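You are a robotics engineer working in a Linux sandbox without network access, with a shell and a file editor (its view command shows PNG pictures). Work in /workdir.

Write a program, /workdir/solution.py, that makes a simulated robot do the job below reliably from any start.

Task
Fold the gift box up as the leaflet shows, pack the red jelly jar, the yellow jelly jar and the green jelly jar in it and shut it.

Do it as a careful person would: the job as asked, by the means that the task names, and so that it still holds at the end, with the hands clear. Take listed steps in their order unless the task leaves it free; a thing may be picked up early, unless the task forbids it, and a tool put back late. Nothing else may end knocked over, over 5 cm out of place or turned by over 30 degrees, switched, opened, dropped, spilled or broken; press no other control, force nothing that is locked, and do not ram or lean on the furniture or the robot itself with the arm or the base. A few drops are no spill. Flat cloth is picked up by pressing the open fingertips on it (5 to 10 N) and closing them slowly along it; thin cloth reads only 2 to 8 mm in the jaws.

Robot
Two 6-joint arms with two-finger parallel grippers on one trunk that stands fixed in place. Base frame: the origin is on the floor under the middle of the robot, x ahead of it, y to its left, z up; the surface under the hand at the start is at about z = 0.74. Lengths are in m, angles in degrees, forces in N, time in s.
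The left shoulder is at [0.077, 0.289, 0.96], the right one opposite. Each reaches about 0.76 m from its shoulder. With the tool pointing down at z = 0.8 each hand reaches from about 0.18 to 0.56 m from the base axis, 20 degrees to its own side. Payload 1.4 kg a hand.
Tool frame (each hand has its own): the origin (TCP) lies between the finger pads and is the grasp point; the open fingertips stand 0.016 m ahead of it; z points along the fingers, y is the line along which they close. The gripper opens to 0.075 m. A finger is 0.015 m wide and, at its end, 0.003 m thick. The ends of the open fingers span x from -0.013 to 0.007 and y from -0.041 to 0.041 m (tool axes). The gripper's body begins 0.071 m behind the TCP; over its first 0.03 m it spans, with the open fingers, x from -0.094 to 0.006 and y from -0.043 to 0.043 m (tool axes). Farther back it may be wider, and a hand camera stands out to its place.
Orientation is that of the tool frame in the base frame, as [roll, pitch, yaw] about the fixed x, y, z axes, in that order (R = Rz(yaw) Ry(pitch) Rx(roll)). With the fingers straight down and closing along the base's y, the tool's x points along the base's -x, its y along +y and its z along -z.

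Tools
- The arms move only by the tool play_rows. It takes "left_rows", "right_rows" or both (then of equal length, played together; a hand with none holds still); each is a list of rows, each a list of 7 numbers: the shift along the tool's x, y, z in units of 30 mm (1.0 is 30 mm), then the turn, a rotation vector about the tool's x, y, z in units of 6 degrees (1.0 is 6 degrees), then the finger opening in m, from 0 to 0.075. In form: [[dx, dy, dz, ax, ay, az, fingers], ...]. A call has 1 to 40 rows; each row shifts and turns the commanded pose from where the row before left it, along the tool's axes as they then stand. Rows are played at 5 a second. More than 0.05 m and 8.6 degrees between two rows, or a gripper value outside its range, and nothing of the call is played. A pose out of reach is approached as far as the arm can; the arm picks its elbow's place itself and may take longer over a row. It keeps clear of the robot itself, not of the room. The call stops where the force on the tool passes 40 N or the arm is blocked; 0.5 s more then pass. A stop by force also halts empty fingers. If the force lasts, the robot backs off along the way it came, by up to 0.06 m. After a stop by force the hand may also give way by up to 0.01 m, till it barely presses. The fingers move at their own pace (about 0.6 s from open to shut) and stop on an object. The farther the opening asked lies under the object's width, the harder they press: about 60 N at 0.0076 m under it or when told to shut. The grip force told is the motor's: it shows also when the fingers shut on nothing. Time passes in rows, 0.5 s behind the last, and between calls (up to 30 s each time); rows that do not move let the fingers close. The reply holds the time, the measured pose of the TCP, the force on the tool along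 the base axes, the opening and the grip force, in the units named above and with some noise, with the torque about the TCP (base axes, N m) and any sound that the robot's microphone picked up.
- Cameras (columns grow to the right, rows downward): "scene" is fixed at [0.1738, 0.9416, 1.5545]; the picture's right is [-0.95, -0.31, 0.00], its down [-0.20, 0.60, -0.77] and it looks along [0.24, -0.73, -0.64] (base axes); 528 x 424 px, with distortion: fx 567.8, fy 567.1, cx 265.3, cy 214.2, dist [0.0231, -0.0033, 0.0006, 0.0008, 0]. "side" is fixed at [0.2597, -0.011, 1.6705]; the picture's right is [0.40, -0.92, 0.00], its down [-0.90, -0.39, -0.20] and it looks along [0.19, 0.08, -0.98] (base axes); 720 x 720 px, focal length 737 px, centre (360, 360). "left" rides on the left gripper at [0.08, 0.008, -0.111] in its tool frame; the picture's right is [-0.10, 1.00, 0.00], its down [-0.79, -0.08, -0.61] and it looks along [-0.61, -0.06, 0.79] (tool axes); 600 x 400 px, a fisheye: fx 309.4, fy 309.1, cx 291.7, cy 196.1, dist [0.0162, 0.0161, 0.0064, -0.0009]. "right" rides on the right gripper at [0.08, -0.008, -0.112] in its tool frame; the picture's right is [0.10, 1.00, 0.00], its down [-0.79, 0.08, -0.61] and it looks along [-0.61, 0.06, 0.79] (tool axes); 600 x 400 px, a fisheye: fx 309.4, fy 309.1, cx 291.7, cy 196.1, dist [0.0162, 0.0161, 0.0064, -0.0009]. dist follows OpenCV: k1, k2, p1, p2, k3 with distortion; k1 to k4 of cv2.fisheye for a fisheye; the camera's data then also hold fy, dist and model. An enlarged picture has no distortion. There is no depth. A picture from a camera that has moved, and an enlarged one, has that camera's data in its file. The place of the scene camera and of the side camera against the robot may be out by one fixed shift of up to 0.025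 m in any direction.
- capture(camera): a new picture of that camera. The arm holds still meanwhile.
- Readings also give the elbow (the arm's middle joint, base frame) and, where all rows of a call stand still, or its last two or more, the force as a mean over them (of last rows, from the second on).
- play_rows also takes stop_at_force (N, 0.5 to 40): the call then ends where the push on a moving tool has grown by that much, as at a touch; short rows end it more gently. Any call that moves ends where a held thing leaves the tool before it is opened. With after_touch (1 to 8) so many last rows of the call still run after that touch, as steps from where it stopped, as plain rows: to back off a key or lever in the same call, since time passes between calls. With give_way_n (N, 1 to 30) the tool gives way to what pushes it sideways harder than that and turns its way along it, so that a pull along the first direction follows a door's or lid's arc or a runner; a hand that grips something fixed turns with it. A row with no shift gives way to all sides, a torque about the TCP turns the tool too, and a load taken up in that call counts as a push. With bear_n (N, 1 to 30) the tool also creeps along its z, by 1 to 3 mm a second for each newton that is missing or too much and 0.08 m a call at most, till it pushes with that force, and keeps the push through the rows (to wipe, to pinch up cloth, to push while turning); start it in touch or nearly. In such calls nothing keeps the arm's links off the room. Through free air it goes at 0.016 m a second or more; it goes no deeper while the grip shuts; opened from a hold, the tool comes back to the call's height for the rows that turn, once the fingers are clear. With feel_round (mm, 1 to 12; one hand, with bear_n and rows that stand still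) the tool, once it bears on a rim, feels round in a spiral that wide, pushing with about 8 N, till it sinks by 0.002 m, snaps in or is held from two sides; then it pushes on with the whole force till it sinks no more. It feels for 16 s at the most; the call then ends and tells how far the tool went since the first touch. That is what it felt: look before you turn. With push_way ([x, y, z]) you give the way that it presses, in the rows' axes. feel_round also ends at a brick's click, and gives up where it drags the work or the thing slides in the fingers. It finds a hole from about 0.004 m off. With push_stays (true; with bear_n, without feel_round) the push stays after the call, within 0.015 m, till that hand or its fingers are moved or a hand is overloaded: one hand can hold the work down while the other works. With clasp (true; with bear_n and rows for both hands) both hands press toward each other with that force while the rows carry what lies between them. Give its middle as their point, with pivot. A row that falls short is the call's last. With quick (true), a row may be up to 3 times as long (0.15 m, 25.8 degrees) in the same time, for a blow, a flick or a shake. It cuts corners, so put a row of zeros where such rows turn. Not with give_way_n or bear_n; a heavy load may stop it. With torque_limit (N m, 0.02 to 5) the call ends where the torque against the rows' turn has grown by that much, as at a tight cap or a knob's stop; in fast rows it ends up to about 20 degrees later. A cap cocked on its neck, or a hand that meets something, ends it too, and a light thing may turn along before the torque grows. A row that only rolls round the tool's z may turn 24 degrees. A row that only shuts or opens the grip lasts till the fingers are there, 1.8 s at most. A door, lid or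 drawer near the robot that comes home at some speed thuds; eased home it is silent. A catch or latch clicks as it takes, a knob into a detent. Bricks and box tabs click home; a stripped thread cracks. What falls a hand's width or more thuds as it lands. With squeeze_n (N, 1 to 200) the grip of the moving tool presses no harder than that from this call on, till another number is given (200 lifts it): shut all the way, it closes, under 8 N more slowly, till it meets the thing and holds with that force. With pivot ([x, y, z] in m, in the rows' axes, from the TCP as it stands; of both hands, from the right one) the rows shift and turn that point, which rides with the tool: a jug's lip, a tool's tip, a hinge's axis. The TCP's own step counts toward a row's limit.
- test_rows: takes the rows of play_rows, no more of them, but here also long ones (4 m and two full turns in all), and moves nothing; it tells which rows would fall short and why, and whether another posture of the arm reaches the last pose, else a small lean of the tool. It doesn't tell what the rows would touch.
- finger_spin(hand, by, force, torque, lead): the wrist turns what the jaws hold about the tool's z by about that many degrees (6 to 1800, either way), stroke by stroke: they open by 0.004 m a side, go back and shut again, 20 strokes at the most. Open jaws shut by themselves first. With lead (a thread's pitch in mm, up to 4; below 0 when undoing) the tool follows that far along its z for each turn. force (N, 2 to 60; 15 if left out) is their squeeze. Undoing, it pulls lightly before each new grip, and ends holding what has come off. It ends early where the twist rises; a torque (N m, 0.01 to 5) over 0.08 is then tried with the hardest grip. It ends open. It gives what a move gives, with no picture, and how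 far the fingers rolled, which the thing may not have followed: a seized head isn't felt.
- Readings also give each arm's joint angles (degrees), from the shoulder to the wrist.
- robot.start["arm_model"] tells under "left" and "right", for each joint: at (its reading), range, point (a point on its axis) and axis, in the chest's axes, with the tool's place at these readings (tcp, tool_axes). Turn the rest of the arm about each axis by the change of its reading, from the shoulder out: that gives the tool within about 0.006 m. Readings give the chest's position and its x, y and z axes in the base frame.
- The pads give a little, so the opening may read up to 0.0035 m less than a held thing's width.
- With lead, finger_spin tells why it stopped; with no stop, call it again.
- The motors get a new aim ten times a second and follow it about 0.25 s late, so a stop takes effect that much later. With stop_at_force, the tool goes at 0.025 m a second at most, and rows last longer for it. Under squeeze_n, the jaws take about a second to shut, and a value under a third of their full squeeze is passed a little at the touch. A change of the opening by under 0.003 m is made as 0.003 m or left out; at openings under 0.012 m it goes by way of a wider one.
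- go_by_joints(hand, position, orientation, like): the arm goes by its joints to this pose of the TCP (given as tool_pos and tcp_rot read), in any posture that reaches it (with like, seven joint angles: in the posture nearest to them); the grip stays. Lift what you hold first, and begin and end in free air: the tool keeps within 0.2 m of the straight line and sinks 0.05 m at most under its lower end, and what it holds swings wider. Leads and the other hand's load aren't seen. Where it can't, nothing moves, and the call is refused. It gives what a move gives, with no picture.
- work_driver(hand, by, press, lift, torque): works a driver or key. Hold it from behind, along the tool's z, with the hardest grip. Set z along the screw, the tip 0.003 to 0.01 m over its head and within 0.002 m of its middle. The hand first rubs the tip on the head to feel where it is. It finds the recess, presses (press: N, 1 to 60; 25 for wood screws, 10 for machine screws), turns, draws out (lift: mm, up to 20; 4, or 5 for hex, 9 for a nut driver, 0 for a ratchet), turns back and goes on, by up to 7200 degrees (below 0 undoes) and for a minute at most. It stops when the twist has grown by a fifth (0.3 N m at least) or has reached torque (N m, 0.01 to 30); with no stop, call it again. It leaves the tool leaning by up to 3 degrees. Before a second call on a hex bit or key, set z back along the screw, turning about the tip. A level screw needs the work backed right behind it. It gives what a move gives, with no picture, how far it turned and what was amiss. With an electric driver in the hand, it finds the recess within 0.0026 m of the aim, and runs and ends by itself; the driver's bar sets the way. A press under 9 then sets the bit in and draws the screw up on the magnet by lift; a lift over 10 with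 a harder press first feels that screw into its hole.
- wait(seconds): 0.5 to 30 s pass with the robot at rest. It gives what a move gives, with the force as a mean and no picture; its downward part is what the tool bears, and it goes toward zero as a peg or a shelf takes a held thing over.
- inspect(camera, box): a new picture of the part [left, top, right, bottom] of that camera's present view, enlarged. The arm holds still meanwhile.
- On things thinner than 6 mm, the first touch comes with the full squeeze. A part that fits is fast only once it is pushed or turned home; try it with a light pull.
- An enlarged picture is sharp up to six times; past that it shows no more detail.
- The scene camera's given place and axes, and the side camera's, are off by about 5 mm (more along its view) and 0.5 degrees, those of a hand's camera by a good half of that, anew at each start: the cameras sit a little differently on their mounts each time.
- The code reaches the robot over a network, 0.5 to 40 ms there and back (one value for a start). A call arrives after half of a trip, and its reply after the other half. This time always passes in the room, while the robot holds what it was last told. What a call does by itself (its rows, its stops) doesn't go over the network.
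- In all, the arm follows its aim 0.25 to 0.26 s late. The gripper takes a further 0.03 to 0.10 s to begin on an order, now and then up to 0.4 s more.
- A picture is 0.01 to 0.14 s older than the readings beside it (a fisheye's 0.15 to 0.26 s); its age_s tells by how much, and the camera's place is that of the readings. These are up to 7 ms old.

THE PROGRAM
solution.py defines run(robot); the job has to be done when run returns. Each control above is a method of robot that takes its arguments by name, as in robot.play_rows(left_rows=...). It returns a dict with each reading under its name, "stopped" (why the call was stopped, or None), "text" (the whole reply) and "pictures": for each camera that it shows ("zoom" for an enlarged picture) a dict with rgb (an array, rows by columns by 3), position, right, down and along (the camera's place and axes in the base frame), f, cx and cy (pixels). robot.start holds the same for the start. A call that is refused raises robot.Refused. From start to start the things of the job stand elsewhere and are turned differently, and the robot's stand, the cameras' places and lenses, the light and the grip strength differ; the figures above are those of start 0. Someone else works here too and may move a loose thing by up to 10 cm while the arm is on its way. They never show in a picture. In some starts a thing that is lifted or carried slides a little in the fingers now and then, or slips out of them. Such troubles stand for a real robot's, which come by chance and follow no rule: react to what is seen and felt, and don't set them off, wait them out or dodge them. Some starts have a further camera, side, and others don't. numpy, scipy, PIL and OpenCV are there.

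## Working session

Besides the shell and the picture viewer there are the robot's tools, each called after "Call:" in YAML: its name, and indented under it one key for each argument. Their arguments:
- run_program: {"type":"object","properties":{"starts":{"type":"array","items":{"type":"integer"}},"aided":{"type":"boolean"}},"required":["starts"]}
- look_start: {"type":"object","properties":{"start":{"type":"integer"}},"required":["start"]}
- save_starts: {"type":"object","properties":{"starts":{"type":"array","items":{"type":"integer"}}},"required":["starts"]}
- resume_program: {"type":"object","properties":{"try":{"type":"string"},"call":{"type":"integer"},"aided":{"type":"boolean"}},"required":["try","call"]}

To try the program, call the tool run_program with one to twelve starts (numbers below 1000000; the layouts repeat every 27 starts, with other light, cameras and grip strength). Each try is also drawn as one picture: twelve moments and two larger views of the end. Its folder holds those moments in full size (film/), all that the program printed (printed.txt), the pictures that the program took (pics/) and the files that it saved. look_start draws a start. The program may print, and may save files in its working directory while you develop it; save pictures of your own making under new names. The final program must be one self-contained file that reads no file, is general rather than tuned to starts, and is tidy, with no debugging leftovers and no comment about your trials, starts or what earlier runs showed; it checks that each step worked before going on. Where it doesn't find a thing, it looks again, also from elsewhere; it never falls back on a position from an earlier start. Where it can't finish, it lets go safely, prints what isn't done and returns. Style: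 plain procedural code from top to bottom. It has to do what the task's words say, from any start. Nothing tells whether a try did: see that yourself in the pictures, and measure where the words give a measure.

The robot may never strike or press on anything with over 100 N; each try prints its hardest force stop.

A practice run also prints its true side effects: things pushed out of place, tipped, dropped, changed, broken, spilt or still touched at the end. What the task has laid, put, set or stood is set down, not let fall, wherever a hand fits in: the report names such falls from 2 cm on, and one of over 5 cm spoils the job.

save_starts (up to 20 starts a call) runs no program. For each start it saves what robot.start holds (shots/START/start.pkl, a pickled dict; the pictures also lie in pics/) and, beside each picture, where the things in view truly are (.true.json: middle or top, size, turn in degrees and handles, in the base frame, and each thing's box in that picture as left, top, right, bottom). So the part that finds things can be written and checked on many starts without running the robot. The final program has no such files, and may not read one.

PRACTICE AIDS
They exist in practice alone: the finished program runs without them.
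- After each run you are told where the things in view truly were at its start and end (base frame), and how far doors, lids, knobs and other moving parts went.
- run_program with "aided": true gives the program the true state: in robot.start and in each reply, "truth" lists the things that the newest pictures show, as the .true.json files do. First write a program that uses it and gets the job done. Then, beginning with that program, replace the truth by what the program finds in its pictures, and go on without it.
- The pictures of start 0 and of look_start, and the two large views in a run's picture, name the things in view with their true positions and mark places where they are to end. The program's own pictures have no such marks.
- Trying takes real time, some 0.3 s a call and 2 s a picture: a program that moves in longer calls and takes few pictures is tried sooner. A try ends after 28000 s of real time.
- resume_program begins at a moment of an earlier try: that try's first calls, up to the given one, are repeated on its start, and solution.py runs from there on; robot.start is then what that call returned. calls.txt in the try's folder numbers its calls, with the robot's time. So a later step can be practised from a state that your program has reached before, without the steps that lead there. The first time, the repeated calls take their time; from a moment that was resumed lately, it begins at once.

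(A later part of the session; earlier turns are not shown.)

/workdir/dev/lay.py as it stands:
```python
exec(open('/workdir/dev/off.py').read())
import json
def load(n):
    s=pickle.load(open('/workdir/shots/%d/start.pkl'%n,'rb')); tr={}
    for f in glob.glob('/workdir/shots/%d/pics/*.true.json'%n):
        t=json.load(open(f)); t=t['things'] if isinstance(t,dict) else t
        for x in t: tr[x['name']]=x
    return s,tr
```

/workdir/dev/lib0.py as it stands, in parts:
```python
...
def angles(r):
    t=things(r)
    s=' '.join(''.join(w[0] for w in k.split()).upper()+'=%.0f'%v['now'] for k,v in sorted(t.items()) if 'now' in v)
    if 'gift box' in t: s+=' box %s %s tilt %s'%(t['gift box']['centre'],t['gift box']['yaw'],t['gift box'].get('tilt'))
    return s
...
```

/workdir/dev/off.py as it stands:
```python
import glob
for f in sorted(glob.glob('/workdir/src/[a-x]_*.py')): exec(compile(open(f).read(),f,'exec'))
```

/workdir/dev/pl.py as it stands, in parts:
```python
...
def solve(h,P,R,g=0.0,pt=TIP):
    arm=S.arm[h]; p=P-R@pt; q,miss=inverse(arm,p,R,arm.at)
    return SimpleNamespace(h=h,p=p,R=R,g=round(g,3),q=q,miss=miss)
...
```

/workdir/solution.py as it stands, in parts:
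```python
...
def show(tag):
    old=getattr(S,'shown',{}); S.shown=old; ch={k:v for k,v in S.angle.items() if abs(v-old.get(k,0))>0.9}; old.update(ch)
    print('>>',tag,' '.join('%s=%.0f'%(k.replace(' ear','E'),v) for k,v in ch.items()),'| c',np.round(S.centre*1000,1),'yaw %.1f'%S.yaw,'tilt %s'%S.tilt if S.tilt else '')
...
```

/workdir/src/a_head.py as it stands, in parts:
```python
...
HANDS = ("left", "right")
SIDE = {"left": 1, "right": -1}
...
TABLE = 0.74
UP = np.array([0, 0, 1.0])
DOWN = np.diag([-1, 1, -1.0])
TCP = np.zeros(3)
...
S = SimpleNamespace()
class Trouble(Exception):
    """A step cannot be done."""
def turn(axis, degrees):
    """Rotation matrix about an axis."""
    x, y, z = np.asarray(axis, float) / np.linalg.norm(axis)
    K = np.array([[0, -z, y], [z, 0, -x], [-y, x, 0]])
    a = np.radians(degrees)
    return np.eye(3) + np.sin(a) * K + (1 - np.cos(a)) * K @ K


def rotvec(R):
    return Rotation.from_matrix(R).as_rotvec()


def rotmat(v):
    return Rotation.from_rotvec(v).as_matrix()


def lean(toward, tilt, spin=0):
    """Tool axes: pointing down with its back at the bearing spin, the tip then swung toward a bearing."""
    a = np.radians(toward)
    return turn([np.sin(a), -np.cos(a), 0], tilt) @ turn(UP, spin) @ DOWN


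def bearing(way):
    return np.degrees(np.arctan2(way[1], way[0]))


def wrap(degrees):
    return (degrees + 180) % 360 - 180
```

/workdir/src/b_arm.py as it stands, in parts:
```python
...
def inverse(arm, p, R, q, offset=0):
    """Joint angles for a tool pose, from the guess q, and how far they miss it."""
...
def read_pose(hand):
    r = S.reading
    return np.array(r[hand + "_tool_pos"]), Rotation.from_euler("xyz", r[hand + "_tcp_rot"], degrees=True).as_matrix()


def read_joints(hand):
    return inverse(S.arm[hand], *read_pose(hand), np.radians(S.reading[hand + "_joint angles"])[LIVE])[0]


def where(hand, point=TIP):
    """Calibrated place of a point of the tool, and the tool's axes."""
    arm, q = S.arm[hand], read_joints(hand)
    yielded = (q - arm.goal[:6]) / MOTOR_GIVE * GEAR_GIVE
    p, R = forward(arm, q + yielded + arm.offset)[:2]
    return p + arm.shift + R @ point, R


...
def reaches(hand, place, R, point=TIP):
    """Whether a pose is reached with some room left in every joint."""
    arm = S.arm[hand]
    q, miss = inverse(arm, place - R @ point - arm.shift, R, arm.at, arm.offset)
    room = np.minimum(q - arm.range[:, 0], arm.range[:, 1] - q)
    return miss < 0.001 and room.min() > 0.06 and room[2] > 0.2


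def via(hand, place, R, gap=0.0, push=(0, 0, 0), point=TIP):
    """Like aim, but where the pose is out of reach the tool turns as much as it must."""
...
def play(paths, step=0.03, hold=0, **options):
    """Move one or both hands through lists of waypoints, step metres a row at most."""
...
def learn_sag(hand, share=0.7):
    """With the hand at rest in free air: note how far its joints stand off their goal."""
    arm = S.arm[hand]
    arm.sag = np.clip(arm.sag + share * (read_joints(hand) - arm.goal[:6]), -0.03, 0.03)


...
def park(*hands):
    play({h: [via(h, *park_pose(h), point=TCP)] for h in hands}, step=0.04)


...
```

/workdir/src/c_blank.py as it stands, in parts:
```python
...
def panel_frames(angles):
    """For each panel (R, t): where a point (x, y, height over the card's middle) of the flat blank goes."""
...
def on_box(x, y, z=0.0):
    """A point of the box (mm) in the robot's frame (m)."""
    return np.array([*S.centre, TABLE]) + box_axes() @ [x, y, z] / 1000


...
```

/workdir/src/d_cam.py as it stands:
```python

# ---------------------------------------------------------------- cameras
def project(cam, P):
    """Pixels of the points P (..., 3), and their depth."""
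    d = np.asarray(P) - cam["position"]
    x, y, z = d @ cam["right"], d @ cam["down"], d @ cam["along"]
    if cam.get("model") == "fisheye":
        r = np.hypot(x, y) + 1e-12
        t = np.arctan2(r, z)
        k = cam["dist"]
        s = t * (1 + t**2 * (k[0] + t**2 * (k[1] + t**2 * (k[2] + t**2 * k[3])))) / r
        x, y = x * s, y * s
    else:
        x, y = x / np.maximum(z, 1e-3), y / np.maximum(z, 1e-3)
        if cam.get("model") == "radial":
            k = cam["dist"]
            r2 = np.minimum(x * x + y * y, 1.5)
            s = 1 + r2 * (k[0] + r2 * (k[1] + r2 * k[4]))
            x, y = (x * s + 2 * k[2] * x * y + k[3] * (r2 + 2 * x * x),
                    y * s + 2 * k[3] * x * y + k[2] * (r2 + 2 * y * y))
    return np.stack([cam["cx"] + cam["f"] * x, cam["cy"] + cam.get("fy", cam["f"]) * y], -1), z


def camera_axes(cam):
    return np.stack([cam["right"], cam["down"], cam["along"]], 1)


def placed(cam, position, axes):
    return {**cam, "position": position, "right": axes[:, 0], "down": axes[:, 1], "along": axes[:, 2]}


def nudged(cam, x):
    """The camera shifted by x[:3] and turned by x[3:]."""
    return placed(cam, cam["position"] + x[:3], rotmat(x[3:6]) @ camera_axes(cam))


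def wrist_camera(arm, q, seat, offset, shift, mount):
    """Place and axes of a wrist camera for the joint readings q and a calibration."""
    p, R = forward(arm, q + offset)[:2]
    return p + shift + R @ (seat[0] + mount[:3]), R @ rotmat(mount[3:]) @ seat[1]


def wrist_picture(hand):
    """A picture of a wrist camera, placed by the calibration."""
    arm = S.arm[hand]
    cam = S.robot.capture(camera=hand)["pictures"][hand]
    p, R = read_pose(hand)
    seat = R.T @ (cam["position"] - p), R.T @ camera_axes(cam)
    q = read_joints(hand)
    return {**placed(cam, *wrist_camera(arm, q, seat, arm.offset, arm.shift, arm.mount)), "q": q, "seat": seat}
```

View /tmp/s.jpg

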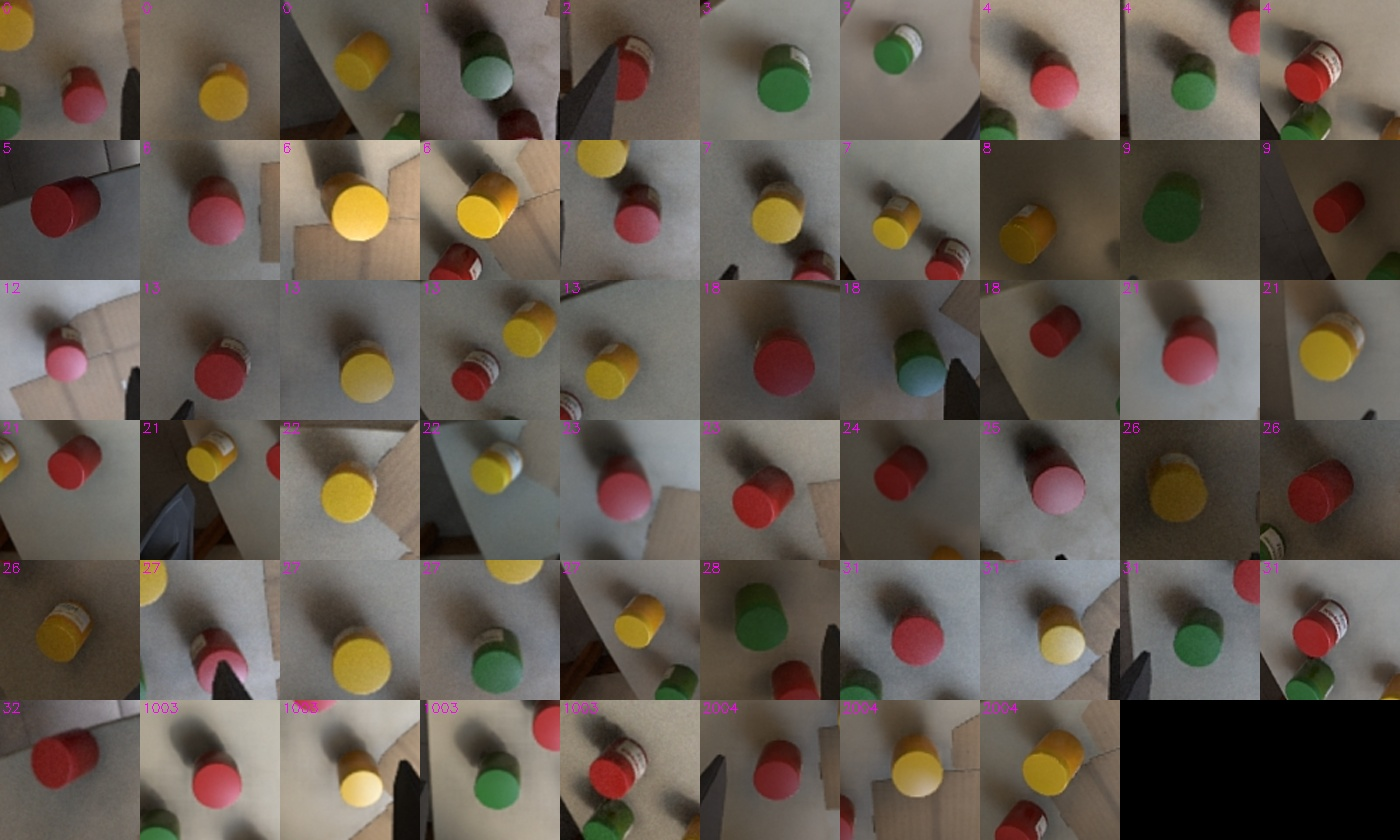

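```bash
cd /workdir; python3 - <<'EOF'
s=open('/workdir/src/d_cam.py').read()
s=s[:s.index('def wrist_picture(hand)')]+'''def develop(cam):
    """Add to a picture its brightness and its two colour ratios, as logarithms, the table being about neutral."""
    logs = np.log(cv2.GaussianBlur(cam["rgb"].astype(np.float32), (0, 0), 0.8) + 4)
    light = logs.mean(2)
    ratios = cv2.GaussianBlur(logs[..., :2] - logs[..., 1:], (0, 0), 0.7)
    ratios -= np.median(ratios[light > np.median(light)], axis=0)
    return {**cam, "light": light, "warm": ratios[..., 0], "pale": ratios[..., 1],
            "card": np.minimum(ratios[..., 0] + 0.5 * ratios[..., 1], 0.5)}


def read(image, pixels):
    """The image's values at pixels (..., 2)."""
    flat = np.reshape(pixels, (-1, 2)).astype(np.float32)
    rows = np.pad(flat, ((0, -len(flat) % 512 + 512), (0, 0))).reshape(-1, 512, 2)
    values = cv2.remap(image, rows, None, cv2.INTER_LINEAR, borderMode=cv2.BORDER_REPLICATE)
    return values.ravel()[:len(flat)].reshape(np.shape(pixels)[:-1])


def in_picture(view, pixels, depth):
    rows, columns = view["light"].shape
    return (depth > 0.03) & (np.abs(pixels - [columns / 2, rows / 2]) < [columns / 2 - 5, rows / 2 - 5]).all(-1)


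def wrist_view(hand):
    """A picture of a wrist camera, placed by the calibration."""
    arm = S.arm[hand]
    cam = S.robot.capture(camera=hand)["pictures"][hand]
    p, R = read_pose(hand)
    seat = R.T @ (cam["position"] - p), R.T @ camera_axes(cam)
    q = read_joints(hand)
    cam = placed(cam, *wrist_camera(arm, q, seat, arm.offset, arm.shift, arm.mount))
    return develop({**cam, "q": q, "seat": seat})


def scene_view():
    return develop(nudged(S.robot.capture(camera="scene")["pictures"]["scene"], S.scene_error))


def viewpoint(hand, target, toward, tilt, distance, gap=0.0):
    """Waypoint from which the wrist camera sees a place over the fingers, looking toward a bearing."""
    R = lean(toward, tilt, toward)
    return via(hand, target - distance * R @ SIGHT, R, gap, point=LENS)
'''
s=s.replace('''# ---------------------------------------------------------------- cameras
''','''# ---------------------------------------------------------------- cameras
LENS = np.array([0.08, 0, -0.111])
SIGHT = np.array([-0.37, 0, 0.93])


''')
open('/workdir/src/d_cam.py','w').write(s)
EOF
cat > src/e_edges.py <<'EOF'

# ---------------------------------------------------------------- fitting a model's edges to pictures
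def across(view, points, tangents):
    """Pixels of points on edges, the picture's directions across these edges, and which of them are in the picture."""
    pixels, depth = project(view, points)
    along = project(view, points + 0.001 * tangents)[0] - pixels
    along /= np.linalg.norm(along, axis=-1, keepdims=True) + 1e-9
    return pixels, along[..., ::-1] * [-1, 1], in_picture(view, pixels, depth)


def profile(image, pixels, normals, offsets):
    """The image's values at offsets across each edge, smoothed along it."""
    spots = pixels[:, None] + normals[:, None] * offsets[:, None]
    along = normals[:, None, ::-1] * [2, -2]
    return (read(image, spots - along) + read(image, spots) + read(image, spots + along)) / 3


def evidence(view, channel, pixels, normals, sides, reach):
    """How much the picture looks like the edges (0 to 1), at offsets up to reach across them.

    An edge with a side has the thing's colour on that side alone; any other has it on both."""
    offsets = np.arange(-reach - 2, reach + 2.5)
    colour = profile(view[channel], pixels, normals, offsets)
    light = profile(view["light"], pixels, normals, offsets)
    step, shade = colour[:, 3:-1] - colour[:, 1:-3], np.abs(light[:, 3:-1] - light[:, 1:-3])
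    rim = np.clip(sides[:, None] * step / 0.08, 0, None) * (1 + np.minimum(shade, 0.3))
    fold = (shade / 0.1 + np.abs(step) / 0.12) * np.clip(np.minimum(colour[:, 4:], colour[:, :-4]) / 0.06, 0, 1)
    strength = np.where(sides[:, None] == 0, fold, rim)
    padded = np.pad(strength, ((0, 0), (2, 2)), "edge")
    peak = strength / (np.max([padded[:, k:k + 2 * reach + 1] for k in range(5)], 0) + 1e-6)
    return offsets[2:-2], peak**4 * strength**3 / (strength**3 + 0.25)


def snap(edges_at, spread, channel="card", reach=10, play_px=1.5):
    """The numbers x, expected within spread of zero, that lay a model's edges on those of the pictures.

    edges_at(x) lists for each view (view, a function from x to the visible edge points, their tangents, their sides).
    Each picture may also shift by about play_px. Gives x, its precision and the share of the edges that was found."""
    count, sets = len(spread), edges_at(np.zeros(len(spread)))
    spread = np.r_[spread, [play_px] * 2 * len(sets)]
    x = np.zeros(len(spread))
    for reach, blurs in ((reach, (reach / 2, reach / 3, reach / 5)), (4, (2, 1.3, 0.9))):
        slopes, weights = [], []
        for k, (view, points_at, tangents, sides) in enumerate(sets):
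            pixels, normals, seen = across(view, points_at(x[:count]), tangents)
            slope = np.zeros((len(pixels), len(x)))
            for i, dx in enumerate(np.diag(spread[:count] / 100)):
                slope[:, i] = ((project(view, points_at(x[:count] + dx))[0] - pixels) * normals).sum(1) / dx[i]
            own = slice(count + 2 * k, count + 2 * k + 2)
            slope[:, own] = normals
            offsets, weight = evidence(view, channel, (pixels + x[own])[seen], normals[seen], sides[seen], reach)
            slopes.append(slope[seen])
            weights.append(weight)
        slope, weight, dx = np.vstack(slopes), np.vstack(weights), np.zeros(len(x))
        for blur in np.repeat(blurs, 4):
            near = weight * np.exp(-0.5 * ((offsets - (slope @ dx)[:, None]) / blur) ** 2)
            trust = near.sum(1) / (near.sum(1) + 0.25) / (4 * blur**2)
            precision = slope.T @ (slope * trust[:, None]) + np.diag(spread**-2)
            dx = np.linalg.solve(precision, slope.T @ (trust * (near @ offsets) / (near.sum(1) + 1e-9)) - x / spread**2)
        x += dx
        if reach > 4:
            sets = edges_at(x[:count])
    return x[:count], precision[:count, :count], near.max(1).sum() / max(len(near), 20)


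def contrast(view, channel, points, tangents, sides, shifts, width):
    """For each shift of an outline: how much more colour lies just inside it than just outside."""
    normals = across(view, points + shifts.mean(0), tangents)[1] * sides[:, None]
    pixels, depth = project(view, points + shifts[:, None])
    image = cv2.blur(view[channel], (width, width))
    step = read(image, pixels + width * normals) - read(image, pixels - width * normals)
    return (np.clip(step, -0.15, 0.15) * in_picture(view, pixels, depth)).sum(1)


def grid(half_x, half_y, step):
    """Level shifts that fill a rectangle."""
    x, y = np.meshgrid(*(np.arange(-int(half / step), int(half / step) + 1) * step for half in (half_x, half_y)))
    return np.stack([x.ravel(), y.ravel(), np.zeros(x.size)], 1)
EOF
cat > src/f_track.py <<'EOF'

# ---------------------------------------------------------------- seeing the box
def make_edges(step=5.0):
    """Points along all edges and creases (panel, x, y, direction), and the lines that bound each panel."""
    points, fences = [], []
    for index, (_, crease, axis, outline) in enumerate(PANELS.values()):
        corners, fence = np.array(outline), []
        for a, b in zip(corners, np.roll(corners, -1, 0)):
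            length = np.linalg.norm(b - a)
            along = (b - a) / length
            out = along[::-1] * [1, -1]
            out *= np.sign(out @ (a - corners.mean(0)))
            fence.append([*out, out @ a + 0.7])
            if crease is None or abs(((a + b) / 2 - crease) @ np.abs(axis[::-1])) > 1:
                count = max(1, round(length / step))
                points += [[index, *(a + (b - a) * (i + 0.5) / count), *along] for i in range(count)]
        fences.append(np.array(fence))
    return np.array(points), fences


EDGES, FENCES = make_edges()


def box_frames(centre, yaw, angles):
    """The axes and origins (m, robot's frame) of all panels."""
    axes, origins = map(np.array, zip(*panel_frames(angles).values()))
    return turn(UP, yaw) @ axes, origins @ turn(UP, yaw).T / 1000 + [*centre, TABLE]


def edge_points(frames, edges):
    axes, origins = (f[edges[:, 0].astype(int)] for f in frames)
    return origins + (axes[:, :, 0] * edges[:, 1:2] + axes[:, :, 1] * edges[:, 2:3]) / 1000


def first_hit(frames, eye, points):
    """For the rays from the eye through the points: the first panel met (-1: none) and at what share of the way."""
    panel, share = np.full(len(points), -1), np.full(len(points), np.inf)
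    for index, (axes, origin, fence) in enumerate(zip(*frames, FENCES)):
        start, rays = (eye - origin) @ axes * 1000, (points - eye) @ axes * 1000
        way = -start[2] / (rays[:, 2] + 1e-9)
        hit = (fence[:, :2] @ (start[:2] + way[:, None] * rays[:, :2]).T < fence[:, 2:]).all(0) & (way > 0) & (way < share)
        panel[hit], share[hit] = index, way[hit]
    return panel, share


def visible_edges(view, frames, edges=EDGES):
    """The edge points that a view shows, their tangents, and on which side the card is (0: on both)."""
    eye, points, normals = view["position"], edge_points(frames, edges), frames[0][:, :, 2]
    axes = frames[0][edges[:, 0].astype(int)]
    tangents = axes[:, :, 0] * edges[:, 3:4] + axes[:, :, 1] * edges[:, 4:5]
    panel, share = first_hit(frames, eye, points)
    aside = np.cross(points - eye, tangents)
    size = np.linalg.norm(aside, axis=1)
    keep = (share > 1) | (np.abs(((points - frames[1][panel]) * normals[panel]).sum(1)) < 0.0013)
    keep &= size > 0.3 * np.linalg.norm(points - eye, axis=1)
    edges, points, tangents, aside = edges[keep], points[keep], tangents[keep], aside[keep] / size[keep, None]
    (a, b), shares = np.reshape(first_hit(frames, eye, np.vstack([points + 0.0025 * aside, points - 0.0025 * aside])), (2, 2, -1))
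    a, b = a.astype(int), b.astype(int)
    sides = (a >= 0) * 1.0 - (b >= 0)
    apart = np.abs(((frames[1][a] - frames[1][b]) * normals[a]).sum(1)) > 0.008
    keep = (sides != 0) | (a >= 0) & (apart | (np.abs((normals[a] * normals[b]).sum(1)) < 0.87))
    return edges[keep], tangents[keep], sides[keep]


def search_pose(views, half_x, half_y, swing):
    """Put the box where its outline stands out best, within a rectangle and a turn of where it is thought to be."""
    step = max(0.004, max(half_x, half_y) / 16)
    shifts, best = grid(half_x, half_y, step), (-np.inf,)
    for yaw in S.yaw + np.linspace(-swing, swing, 1 + 2 * round(swing / (500 * step))):
        frames, score = box_frames(S.centre, yaw, S.angle), 0
        for view in views:
            edges, tangents, sides = visible_edges(view, frames, EDGES[::3])
            rim = sides != 0
            width = max(2, round(step * view["f"] / np.linalg.norm(view["position"] - on_box(0, 0))))
            score += contrast(view, "card", edge_points(frames, edges[rim]), tangents[rim], sides[rim], shifts, width)
        best = max(best, (score.max(), yaw, score.argmax()))
    S.centre, S.yaw = S.centre + shifts[best[2], :2], wrap(best[1])
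    if step > 0.006:
        search_pose(views, 1.5 * step, 1.5 * step, 750 * step)


def fit_box(views, folds=()):
    """Refine the box's place and the named crease angles; gives the share of its edges that the views show."""
    def frames_at(x):
        return box_frames(S.centre + x[:2], S.yaw + x[2], {**S.angle, **{n: S.angle[n] + a for n, a in zip(folds, x[3:])}})

    def edges_at(x):
        found = [(view, *visible_edges(view, frames_at(x))) for view in views]
        return [(view, lambda x, e=edges: edge_points(frames_at(x), e), *rest) for view, edges, *rest in found]

    x, _, share = snap(edges_at, np.r_[0.006, 0.006, 3, [4] * len(folds)])
    S.centre, S.yaw = S.centre + x[:2], wrap(S.yaw + x[2])
    S.angle.update({n: S.angle[n] + a for n, a in zip(folds, x[3:])})
    return share


def agreement(views, angles):
    """How well the views bear out the box with these crease angles."""
    frames, total = box_frames(S.centre, S.yaw, angles), 0
    for view in views:
        edges, tangents, sides = visible_edges(view, frames)
        pixels, normals, seen = across(view, edge_points(frames, edges), tangents)
        offsets, weight = evidence(view, "card", pixels[seen], normals[seen], sides[seen], 4)
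        total += ((weight * np.exp(-(offsets / 4) ** 2)).max(1) - 0.35).sum()
    return total


def track(views, shift, swing, folds):
    """Find the box in the views. folds gives for each crease that may have changed (expected, lowest, highest)."""
    S.angle.update({name: expected for name, (expected, _, _) in folds.items()})
    search_pose(views, shift, shift, swing)
    fit_box(views)
    for name in (n for n in PANELS if n in folds):
        trials = np.arange(folds[name][1], folds[name][2] + 1, 3.0)
        S.angle[name] = max(trials, key=lambda a: agreement(views, {**S.angle, name: a}))
    return fit_box(views, list(folds))


def nearby(*names):
    return {n: (S.angle[n], S.angle[n] - 12, S.angle[n] + 12) for n in names}


def watch(toward=60):
    """Take both hands out to where their cameras see the box from either side."""
    target = np.array([*np.clip(on_box(0, 25)[:2], [0.38, -0.05], [0.48, 0.15]), TABLE + 0.04])
    play({h: [viewpoint(h, target, -SIDE[h] * toward, 25, 0.4)] for h in HANDS}, step=0.04, hold=2)
    return [wrist_view(h) for h in HANDS]


def look(shift=0.015, swing=6, folds={}):
    track(watch(), shift, swing, folds)
EOF
cat > src/g_cal.py <<'EOF'

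# ---------------------------------------------------------------- calibrating the arms on the flat blank
CALIBRATION_SPREAD = np.r_[0.02, 0.01, 0.01, 0.05, 0.05, 0.05, [0.04] * 3, [0.004] * 3, [0.005] * 3]


def fit_camera(view):
    """The shift and turn of a camera that lay the flat blank on its picture, their precision, and the share found."""
    eye, frames = view["position"], box_frames(S.centre, S.yaw, {})
    edges, tangents, sides = visible_edges(view, frames)
    points = edge_points(frames, edges)

    def points_at(x):
        return eye + (points - eye - x[:3]) @ rotmat(x[3:])

    return snap(lambda x: [(view, points_at, tangents, sides)], np.repeat([0.01, 0.05], 3), reach=20, play_px=0.01)


def align_camera(view, shift, swing):
    """Place a camera by the flat blank; gives the view so placed, that pose's precision and the share found."""
    centre, yaw = S.centre, S.yaw
    search_pose([view], shift, shift, swing)
    back = turn(UP, yaw - S.yaw)
    view = placed(view, [*centre, 0] + back @ (view["position"] - [*S.centre, 0]), back @ camera_axes(view))
    S.centre, S.yaw = centre, yaw
    x, precision, share = fit_camera(view)
    return nudged(view, x), precision, share


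def survey_poses(hand, count):
    """Varied reachable poses from which the wrist camera sees the flat blank, in an order of short ways."""
    arm, side, poses = S.arm[hand], SIDE[hand], []
    rng = np.random.default_rng(1)
    for _ in range(3000):
        toward = rng.uniform(-180, 180) if len(poses) % 2 else -side * rng.uniform(0, 100)
        R = lean(toward, rng.uniform(0, 50), -side * rng.uniform(-40, 110))
        sight = R @ [-0.45, 0, 0.89]
        p = on_box(rng.uniform(-100, 100), rng.uniform(-60, 100)) - sight * rng.uniform(0.22, 0.34) - R @ LENS
        ends = np.array([p, p + R @ LENS, p - 0.22 * R[:, 2], p + R @ [-0.097, 0, -0.07]])
        if ends[:, 2].min() < 0.85 or sight[2] > -0.6 or ends[:, 0].min() < 0.22 or ends[:, 0].max() > 0.6 \
                or side * p[1] < -0.15 or not reaches(hand, p, R, TCP):
            continue
        poses.append(inverse(arm, p, R, arm.at)[0])
        if len(poses) == count:
            break
    ordered = [arm.goal[:6]]
    while poses:
        ordered.append(poses.pop(int(np.argmin([np.abs(q - ordered[-1]).max() for q in poses]))))
    return ordered[1:]


def fit_arm(arm, sightings):
    """Set the joint offsets, base shift and camera mount that explain the camera poses seen; gives the misfit."""
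    def misfit(x):
        out = [x / CALIBRATION_SPREAD]
        for view, weight in sightings:
            p, R = wrist_camera(arm, view["q"], view["seat"], x[:6], x[6:9], x[9:])
            out.append(weight @ np.r_[p - view["position"], rotvec(R @ camera_axes(view).T)])
        return np.concatenate(out)

    fit = least_squares(misfit, np.r_[arm.offset, arm.shift, arm.mount], x_scale=CALIBRATION_SPREAD,
                        loss="soft_l1", f_scale=2.0, ftol=1e-4)
    arm.offset, arm.shift, arm.mount = fit.x[:6], fit.x[6:9], fit.x[9:]
    return np.sqrt(np.mean(fit.fun[15:] ** 2))


def calibrate(hand):
    """Look at the blank from many poses and learn where this arm truly is; False if the pictures don't agree."""
    arm, sightings, misfit = S.arm[hand], [], np.inf
    for q in survey_poses(hand, 14):
        play({hand: [np.r_[q, 0.0]]}, step=0.04, hold=2)
        learn_sag(hand, 0.3)
        view, precision, share = align_camera(wrist_view(hand), *((0.06, 8) if len(sightings) < 3 else (0.02, 3)))
        if share > 0.3:
            cover = np.linalg.inv(precision) + np.diag(np.repeat([0.0007, 0.0025], 3) ** 2)
            sightings.append((view, np.linalg.cholesky(np.linalg.inv(cover)).T))
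            misfit = fit_arm(arm, sightings)
    park(hand)
    return len(sightings) >= 8 and misfit < 1.6


def find_blank():
    """Find the flat blank in the scene camera's picture; gives the share of its outline that is seen."""
    view = scene_view()
    S.centre, S.yaw = np.array([0.43, 0.08]), 0
    search_pose([view], 0.22, 0.3, 180)
    return fit_box([view])


def get_bearings():
    """Find the blank and calibrate both arms and the scene camera on it."""
    S.angle, S.scene_error = dict.fromkeys(PANELS, 0.0), np.zeros(6)
    for _ in range(3):
        if find_blank() < 0.25:
            play({h: [via(h, np.array([0.2, 0.5 * SIDE[h], 1.05]), DOWN)] for h in HANDS}, step=0.04)
            continue
        if all(calibrate(hand) for hand in HANDS):
            break
    else:
        raise Trouble("the flat box was not found")
    drift = np.mean([S.arm[h].shift for h in HANDS], 0) * [1, 1, 0]
    S.centre = S.centre - drift[:2]
    for hand in HANDS:
        S.arm[hand].shift = S.arm[hand].shift - drift
    view = scene_view()
    seen = align_camera(view, 0.06, 4)[0]
    S.scene_error = np.r_[seen["position"] - view["position"], rotvec(camera_axes(seen) @ camera_axes(view).T)]
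EOF
cat > /tmp/a.py <<'EOF'
exec(open('/workdir/dev/lay.py').read())
for n in list(range(33))+[1003,2004,5555,77777]:
    s,tr=load(n); b=tr['gift box']; t0=time.time()
    view=develop(s['pictures']['scene']); S.angle=dict.fromkeys(PANELS,0.0)
    S.centre,S.yaw=np.array([0.43,0.08]),0
    search_pose([view],0.22,0.3,180); sh=fit_box([view])
    print(n,np.round((S.centre-b['centre'][:2])*1000),'%.1f'%wrap(S.yaw-b['yaw']),'%.2f'%sh,'%.1fs'%(time.time()-t0),end=' | ')
    S.centre=np.array(b['centre'][:2]); S.yaw=b['yaw']
    for cam in ('scene','left','right'):
        v=develop(s['pictures'][cam]); w,p,sh=align_camera(v,0.06,8)
        print(cam[0],np.round((w['position']-v['position'])*1000),'%.1f'%np.degrees(np.linalg.norm(rotvec(camera_axes(w)@camera_axes(v).T))),'%.2f'%sh,end=' ')
    print()
EOF
mv src/x_dev.py old/x_dev.py; cat > src/x_dev.py <<'EOF'
import pickle, os, glob, time
np.set_printoptions(precision=3,suppress=True,linewidth=170)
EOF
python3 /tmp/a.py
```

```text
0 [ 15. -15.] 0.9 0.55 0.6s | s [-3. 10.  2.] 1.1 0.57 l [-7. -6. -3.] 4.2 0.59 r [-6. -6. -8.] 3.0 0.41 
1 [-3. -3.] 0.4 0.45 0.6s | s [  9.   4. -15.] 0.6 0.50 l [ 9. 10. -1.] 2.5 0.47 r [ -5.   2. -11.] 3.8 0.49 
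2 [14. -2.] 0.2 0.47 0.6s | s [ -3.  -3. -18.] 0.5 0.55 l [ 1. -3. -8.] 2.5 0.62 r [ 3. -2. -0.] 2.4 0.65 
3 [-7.  3.] -0.5 0.64 0.5s | s [ 7.  8. -2.] 0.9 0.69 l [-1. -8.  1.] 7.2 0.61 r [ 25. -19.   1.] 5.3 0.36 
4 [-4. -8.] -0.6 0.35 0.5s | s [ -6.  -3. -17.] 1.2 0.54 l [-4. -1. -7.] 2.5 0.50 r [-6. 17. -0.] 3.3 0.46 
5 [16. -3.] -0.3 0.45 0.8s | s [-11.   9. -14.] 0.5 0.56 l [ 7.  2. -2.] 3.0 0.59 r [ 1.  2. -3.] 2.8 0.61 
6 [10. -4.] 0.3 0.48 0.6s | s [ -2.  -1. -14.] 0.3 0.54 l [ -4.  -1. -10.] 4.4 0.52 r [ 0.  3. -4.] 2.6 0.51 
7 [14. -2.] 0.5 0.39 0.7s | s [ -7.  -5. -21.] 0.7 0.60 l [-1. -1. -8.] 3.3 0.61 r [ 2. -4. -5.] 1.8 0.58 
8 [10. -3.] -0.1 0.58 0.7s | s [-13.   4. -10.] 0.2 0.60 l [ 8.  1. -1.] 4.3 0.51 r [-0.  8. -4.] 2.7 0.63 
9 [ 2. 13.] -0.3 0.55 0.5s | s [  1. -15. -15.] 0.2 0.63 l [-5. -5. -0.] 1.4 0.60 r [-10.   8.  -6.] 3.9 0.67 
10 [6. 4.] -0.3 0.63 0.5s | s [ 2. -7. -5.] 0.7 0.68 l [6. 3. 2.] 2.6 0.49 r [-1. -6. -5.] 2.0 0.49 
11 [-1. 20.] 0.2 0.46 0.6s | s [  1. -21. -15.] 0.3 0.53 l [-0.  3. -2.] 2.9 0.61 r [ 6. -4.  1.] 3.6 0.66 
12 [5. 8.] 0.2 0.53 0.6s | s [ -6.  -6. -10.] 0.2 0.58 l [ 1. -1. -3.] 2.9 0.44 r [-2. -2.  1.] 2.6 0.53 
13 [ 4. -4.] -0.0 0.53 0.6s | s [ -9.   0. -15.] 0.5 0.64 l [ 6. 12.  1.] 4.0 0.61 r [1. 2. 4.] 3.7 0.52 
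14 [ 7. -0.] -0.2 0.52 0.6s | s [-7.  9.  1.] 0.6 0.57 l [-5. -2. -7.] 3.2 0.51 r [-37.  -1. -10.] 5.7 0.33 
15 [ 11. -18.] 0.6 0.53 0.7s | s [ 1. 13. -5.] 0.6 0.58 l [-4. -3.  4.] 1.8 0.66 r [ 2. -2. -6.] 2.0 0.77 
16 [-2. -3.] 0.2 0.53 0.5s | s [ 7. -4. -6.] 0.6 0.56 l [-1.  3. -6.] 3.8 0.58 r [-5.  3.  1.] 2.7 0.76 
17 [-4. 21.] 0.4 0.61 0.5s | s [  4. -16.  -1.] 0.5 0.63 l [ 1.  9. -1.] 3.2 0.58 r [ -7. -12.   3.] 2.2 0.78 
18 [-4.  9.] -0.3 0.57 0.7s | s [  5. -10. -16.] 0.2 0.66 l [-0. -7. -6.] 2.9 0.56 r [ 2. -4. -4.] 2.3 0.61 
19 [ 4. 21.] 0.2 0.56 0.7s | s [  1. -11. -17.] 0.6 0.69 l [ 46. -38.   8.] 7.8 0.22 r [-2. -7. -3.] 4.1 0.47 
20 [10. -0.] -0.0 0.50 0.6s | s [-9. -3. -1.] 0.1 0.49 l [ 0.  3. -2.] 1.8 0.59 r [-14.   6.  -6.] 2.2 0.79 
21 [-2.  7.] -0.7 0.58 0.6s | s [-0. -6. -8.] 0.7 0.61 l [ -5. -17.  -4.] 5.8 0.61 r [-0. -3. -0.] 2.8 0.52 
22 [-4. -4.] -0.5 0.44 0.5s | s [  6.  -6. -12.] 0.6 0.51 l [ -2. -13.   0.] 3.6 0.37 r [-3.  3. -1.] 1.7 0.49 
23 [ 7. 16.] 0.4 0.54 0.5s | s [ -9. -13. -14.] 0.5 0.60 l [ 4. -2. -2.] 1.8 0.56 r [-8.  2. -5.] 2.1 0.54 
24 [-5. 17.] -0.0 0.52 0.6s | s [  5. -13. -11.] 0.2 0.60 l [ -2. -12.  -2.] 6.3 0.62 r [10.  7. -2.] 4.3 0.73 
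25 [7. 0.] -0.8 0.61 0.6s | s [-10.  -5.  -7.] 0.8 0.65 l [ 4. -5. -7.] 2.7 0.62 r [-5.  5.  2.] 3.3 0.63 
26 [ 8. -3.] -0.3 0.59 0.7s | s [-3.  2. -9.] 0.8 0.62 l [ 4. -2. -5.] 1.7 0.57 r [-1. -5. -4.] 3.6 0.62 
27 [ 8. -0.] 0.7 0.50 0.6s | s [ 5. -4. -3.] 1.1 0.54 l [ -9.  -2. -10.] 4.4 0.64 r [-39.  -6. -11.] 2.4 0.35 
28 [ 2. 11.] 0.3 0.41 0.5s | s [ 10. -15. -19.] 0.6 0.50 l [14. 12.  2.] 3.0 0.46 r [-6. 14. -1.] 4.0 0.38 
29 [ -8. -14.] -0.5 0.40 0.5s | s [ 10.  13. -19.] 0.6 0.45 l [-5. -3. -6.] 2.4 0.46 r [ 1. -2. -3.] 2.9 0.47 
30 [-9.  1.] 0.1 0.61 0.6s | s [12.  7. -8.] 0.6 0.66 l [-1. -9. -1.] 7.2 0.52 r [10. -1. -3.] 4.2 0.61 
31 [11. -6.] 0.1 0.47 0.6s | s [-19.   3.  -7.] 0.7 0.52 l [-6. -6. -4.] 2.4 0.51 r [7. 3. 5.] 2.3 0.48 
32 [18. -1.] 1.2 0.59 0.6s | s [ 9. 16. -0.] 1.5 0.61 l [10. -2. -1.] 3.2 0.55 r [ 1. -1. -5.] 2.8 0.61 
1003 [-10.  -6.] -0.3 0.51 0.7s | s [  6.   6. -12.] 0.4 0.56 l [-9. -4. -4.] 2.9 0.48 r [7. 2. 1.] 2.4 0.50 
2004 [-2. -2.] 0.0 0.44 0.5s | s [ 10.  -8. -14.] 0.4 0.49 l [-2.  1. -4.] 4.4 0.44 r [ 6.  5. -3.] 2.8 0.57 
5555 [8. 3.] 0.1 0.58 0.5s | s [-14.   5.  -9.] 0.6 0.65 l [-0.  3. -3.] 1.9 0.54 r [-12.  12.  -4.] 2.1 0.74 
77777 [-2. 11.] 0.5 0.55 0.4s | s [-3. -9. -8.] 0.5 0.58 l [0. 1. 0.] 2.9 0.53 r [-17. -10.   1.] 1.3 0.85 
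```

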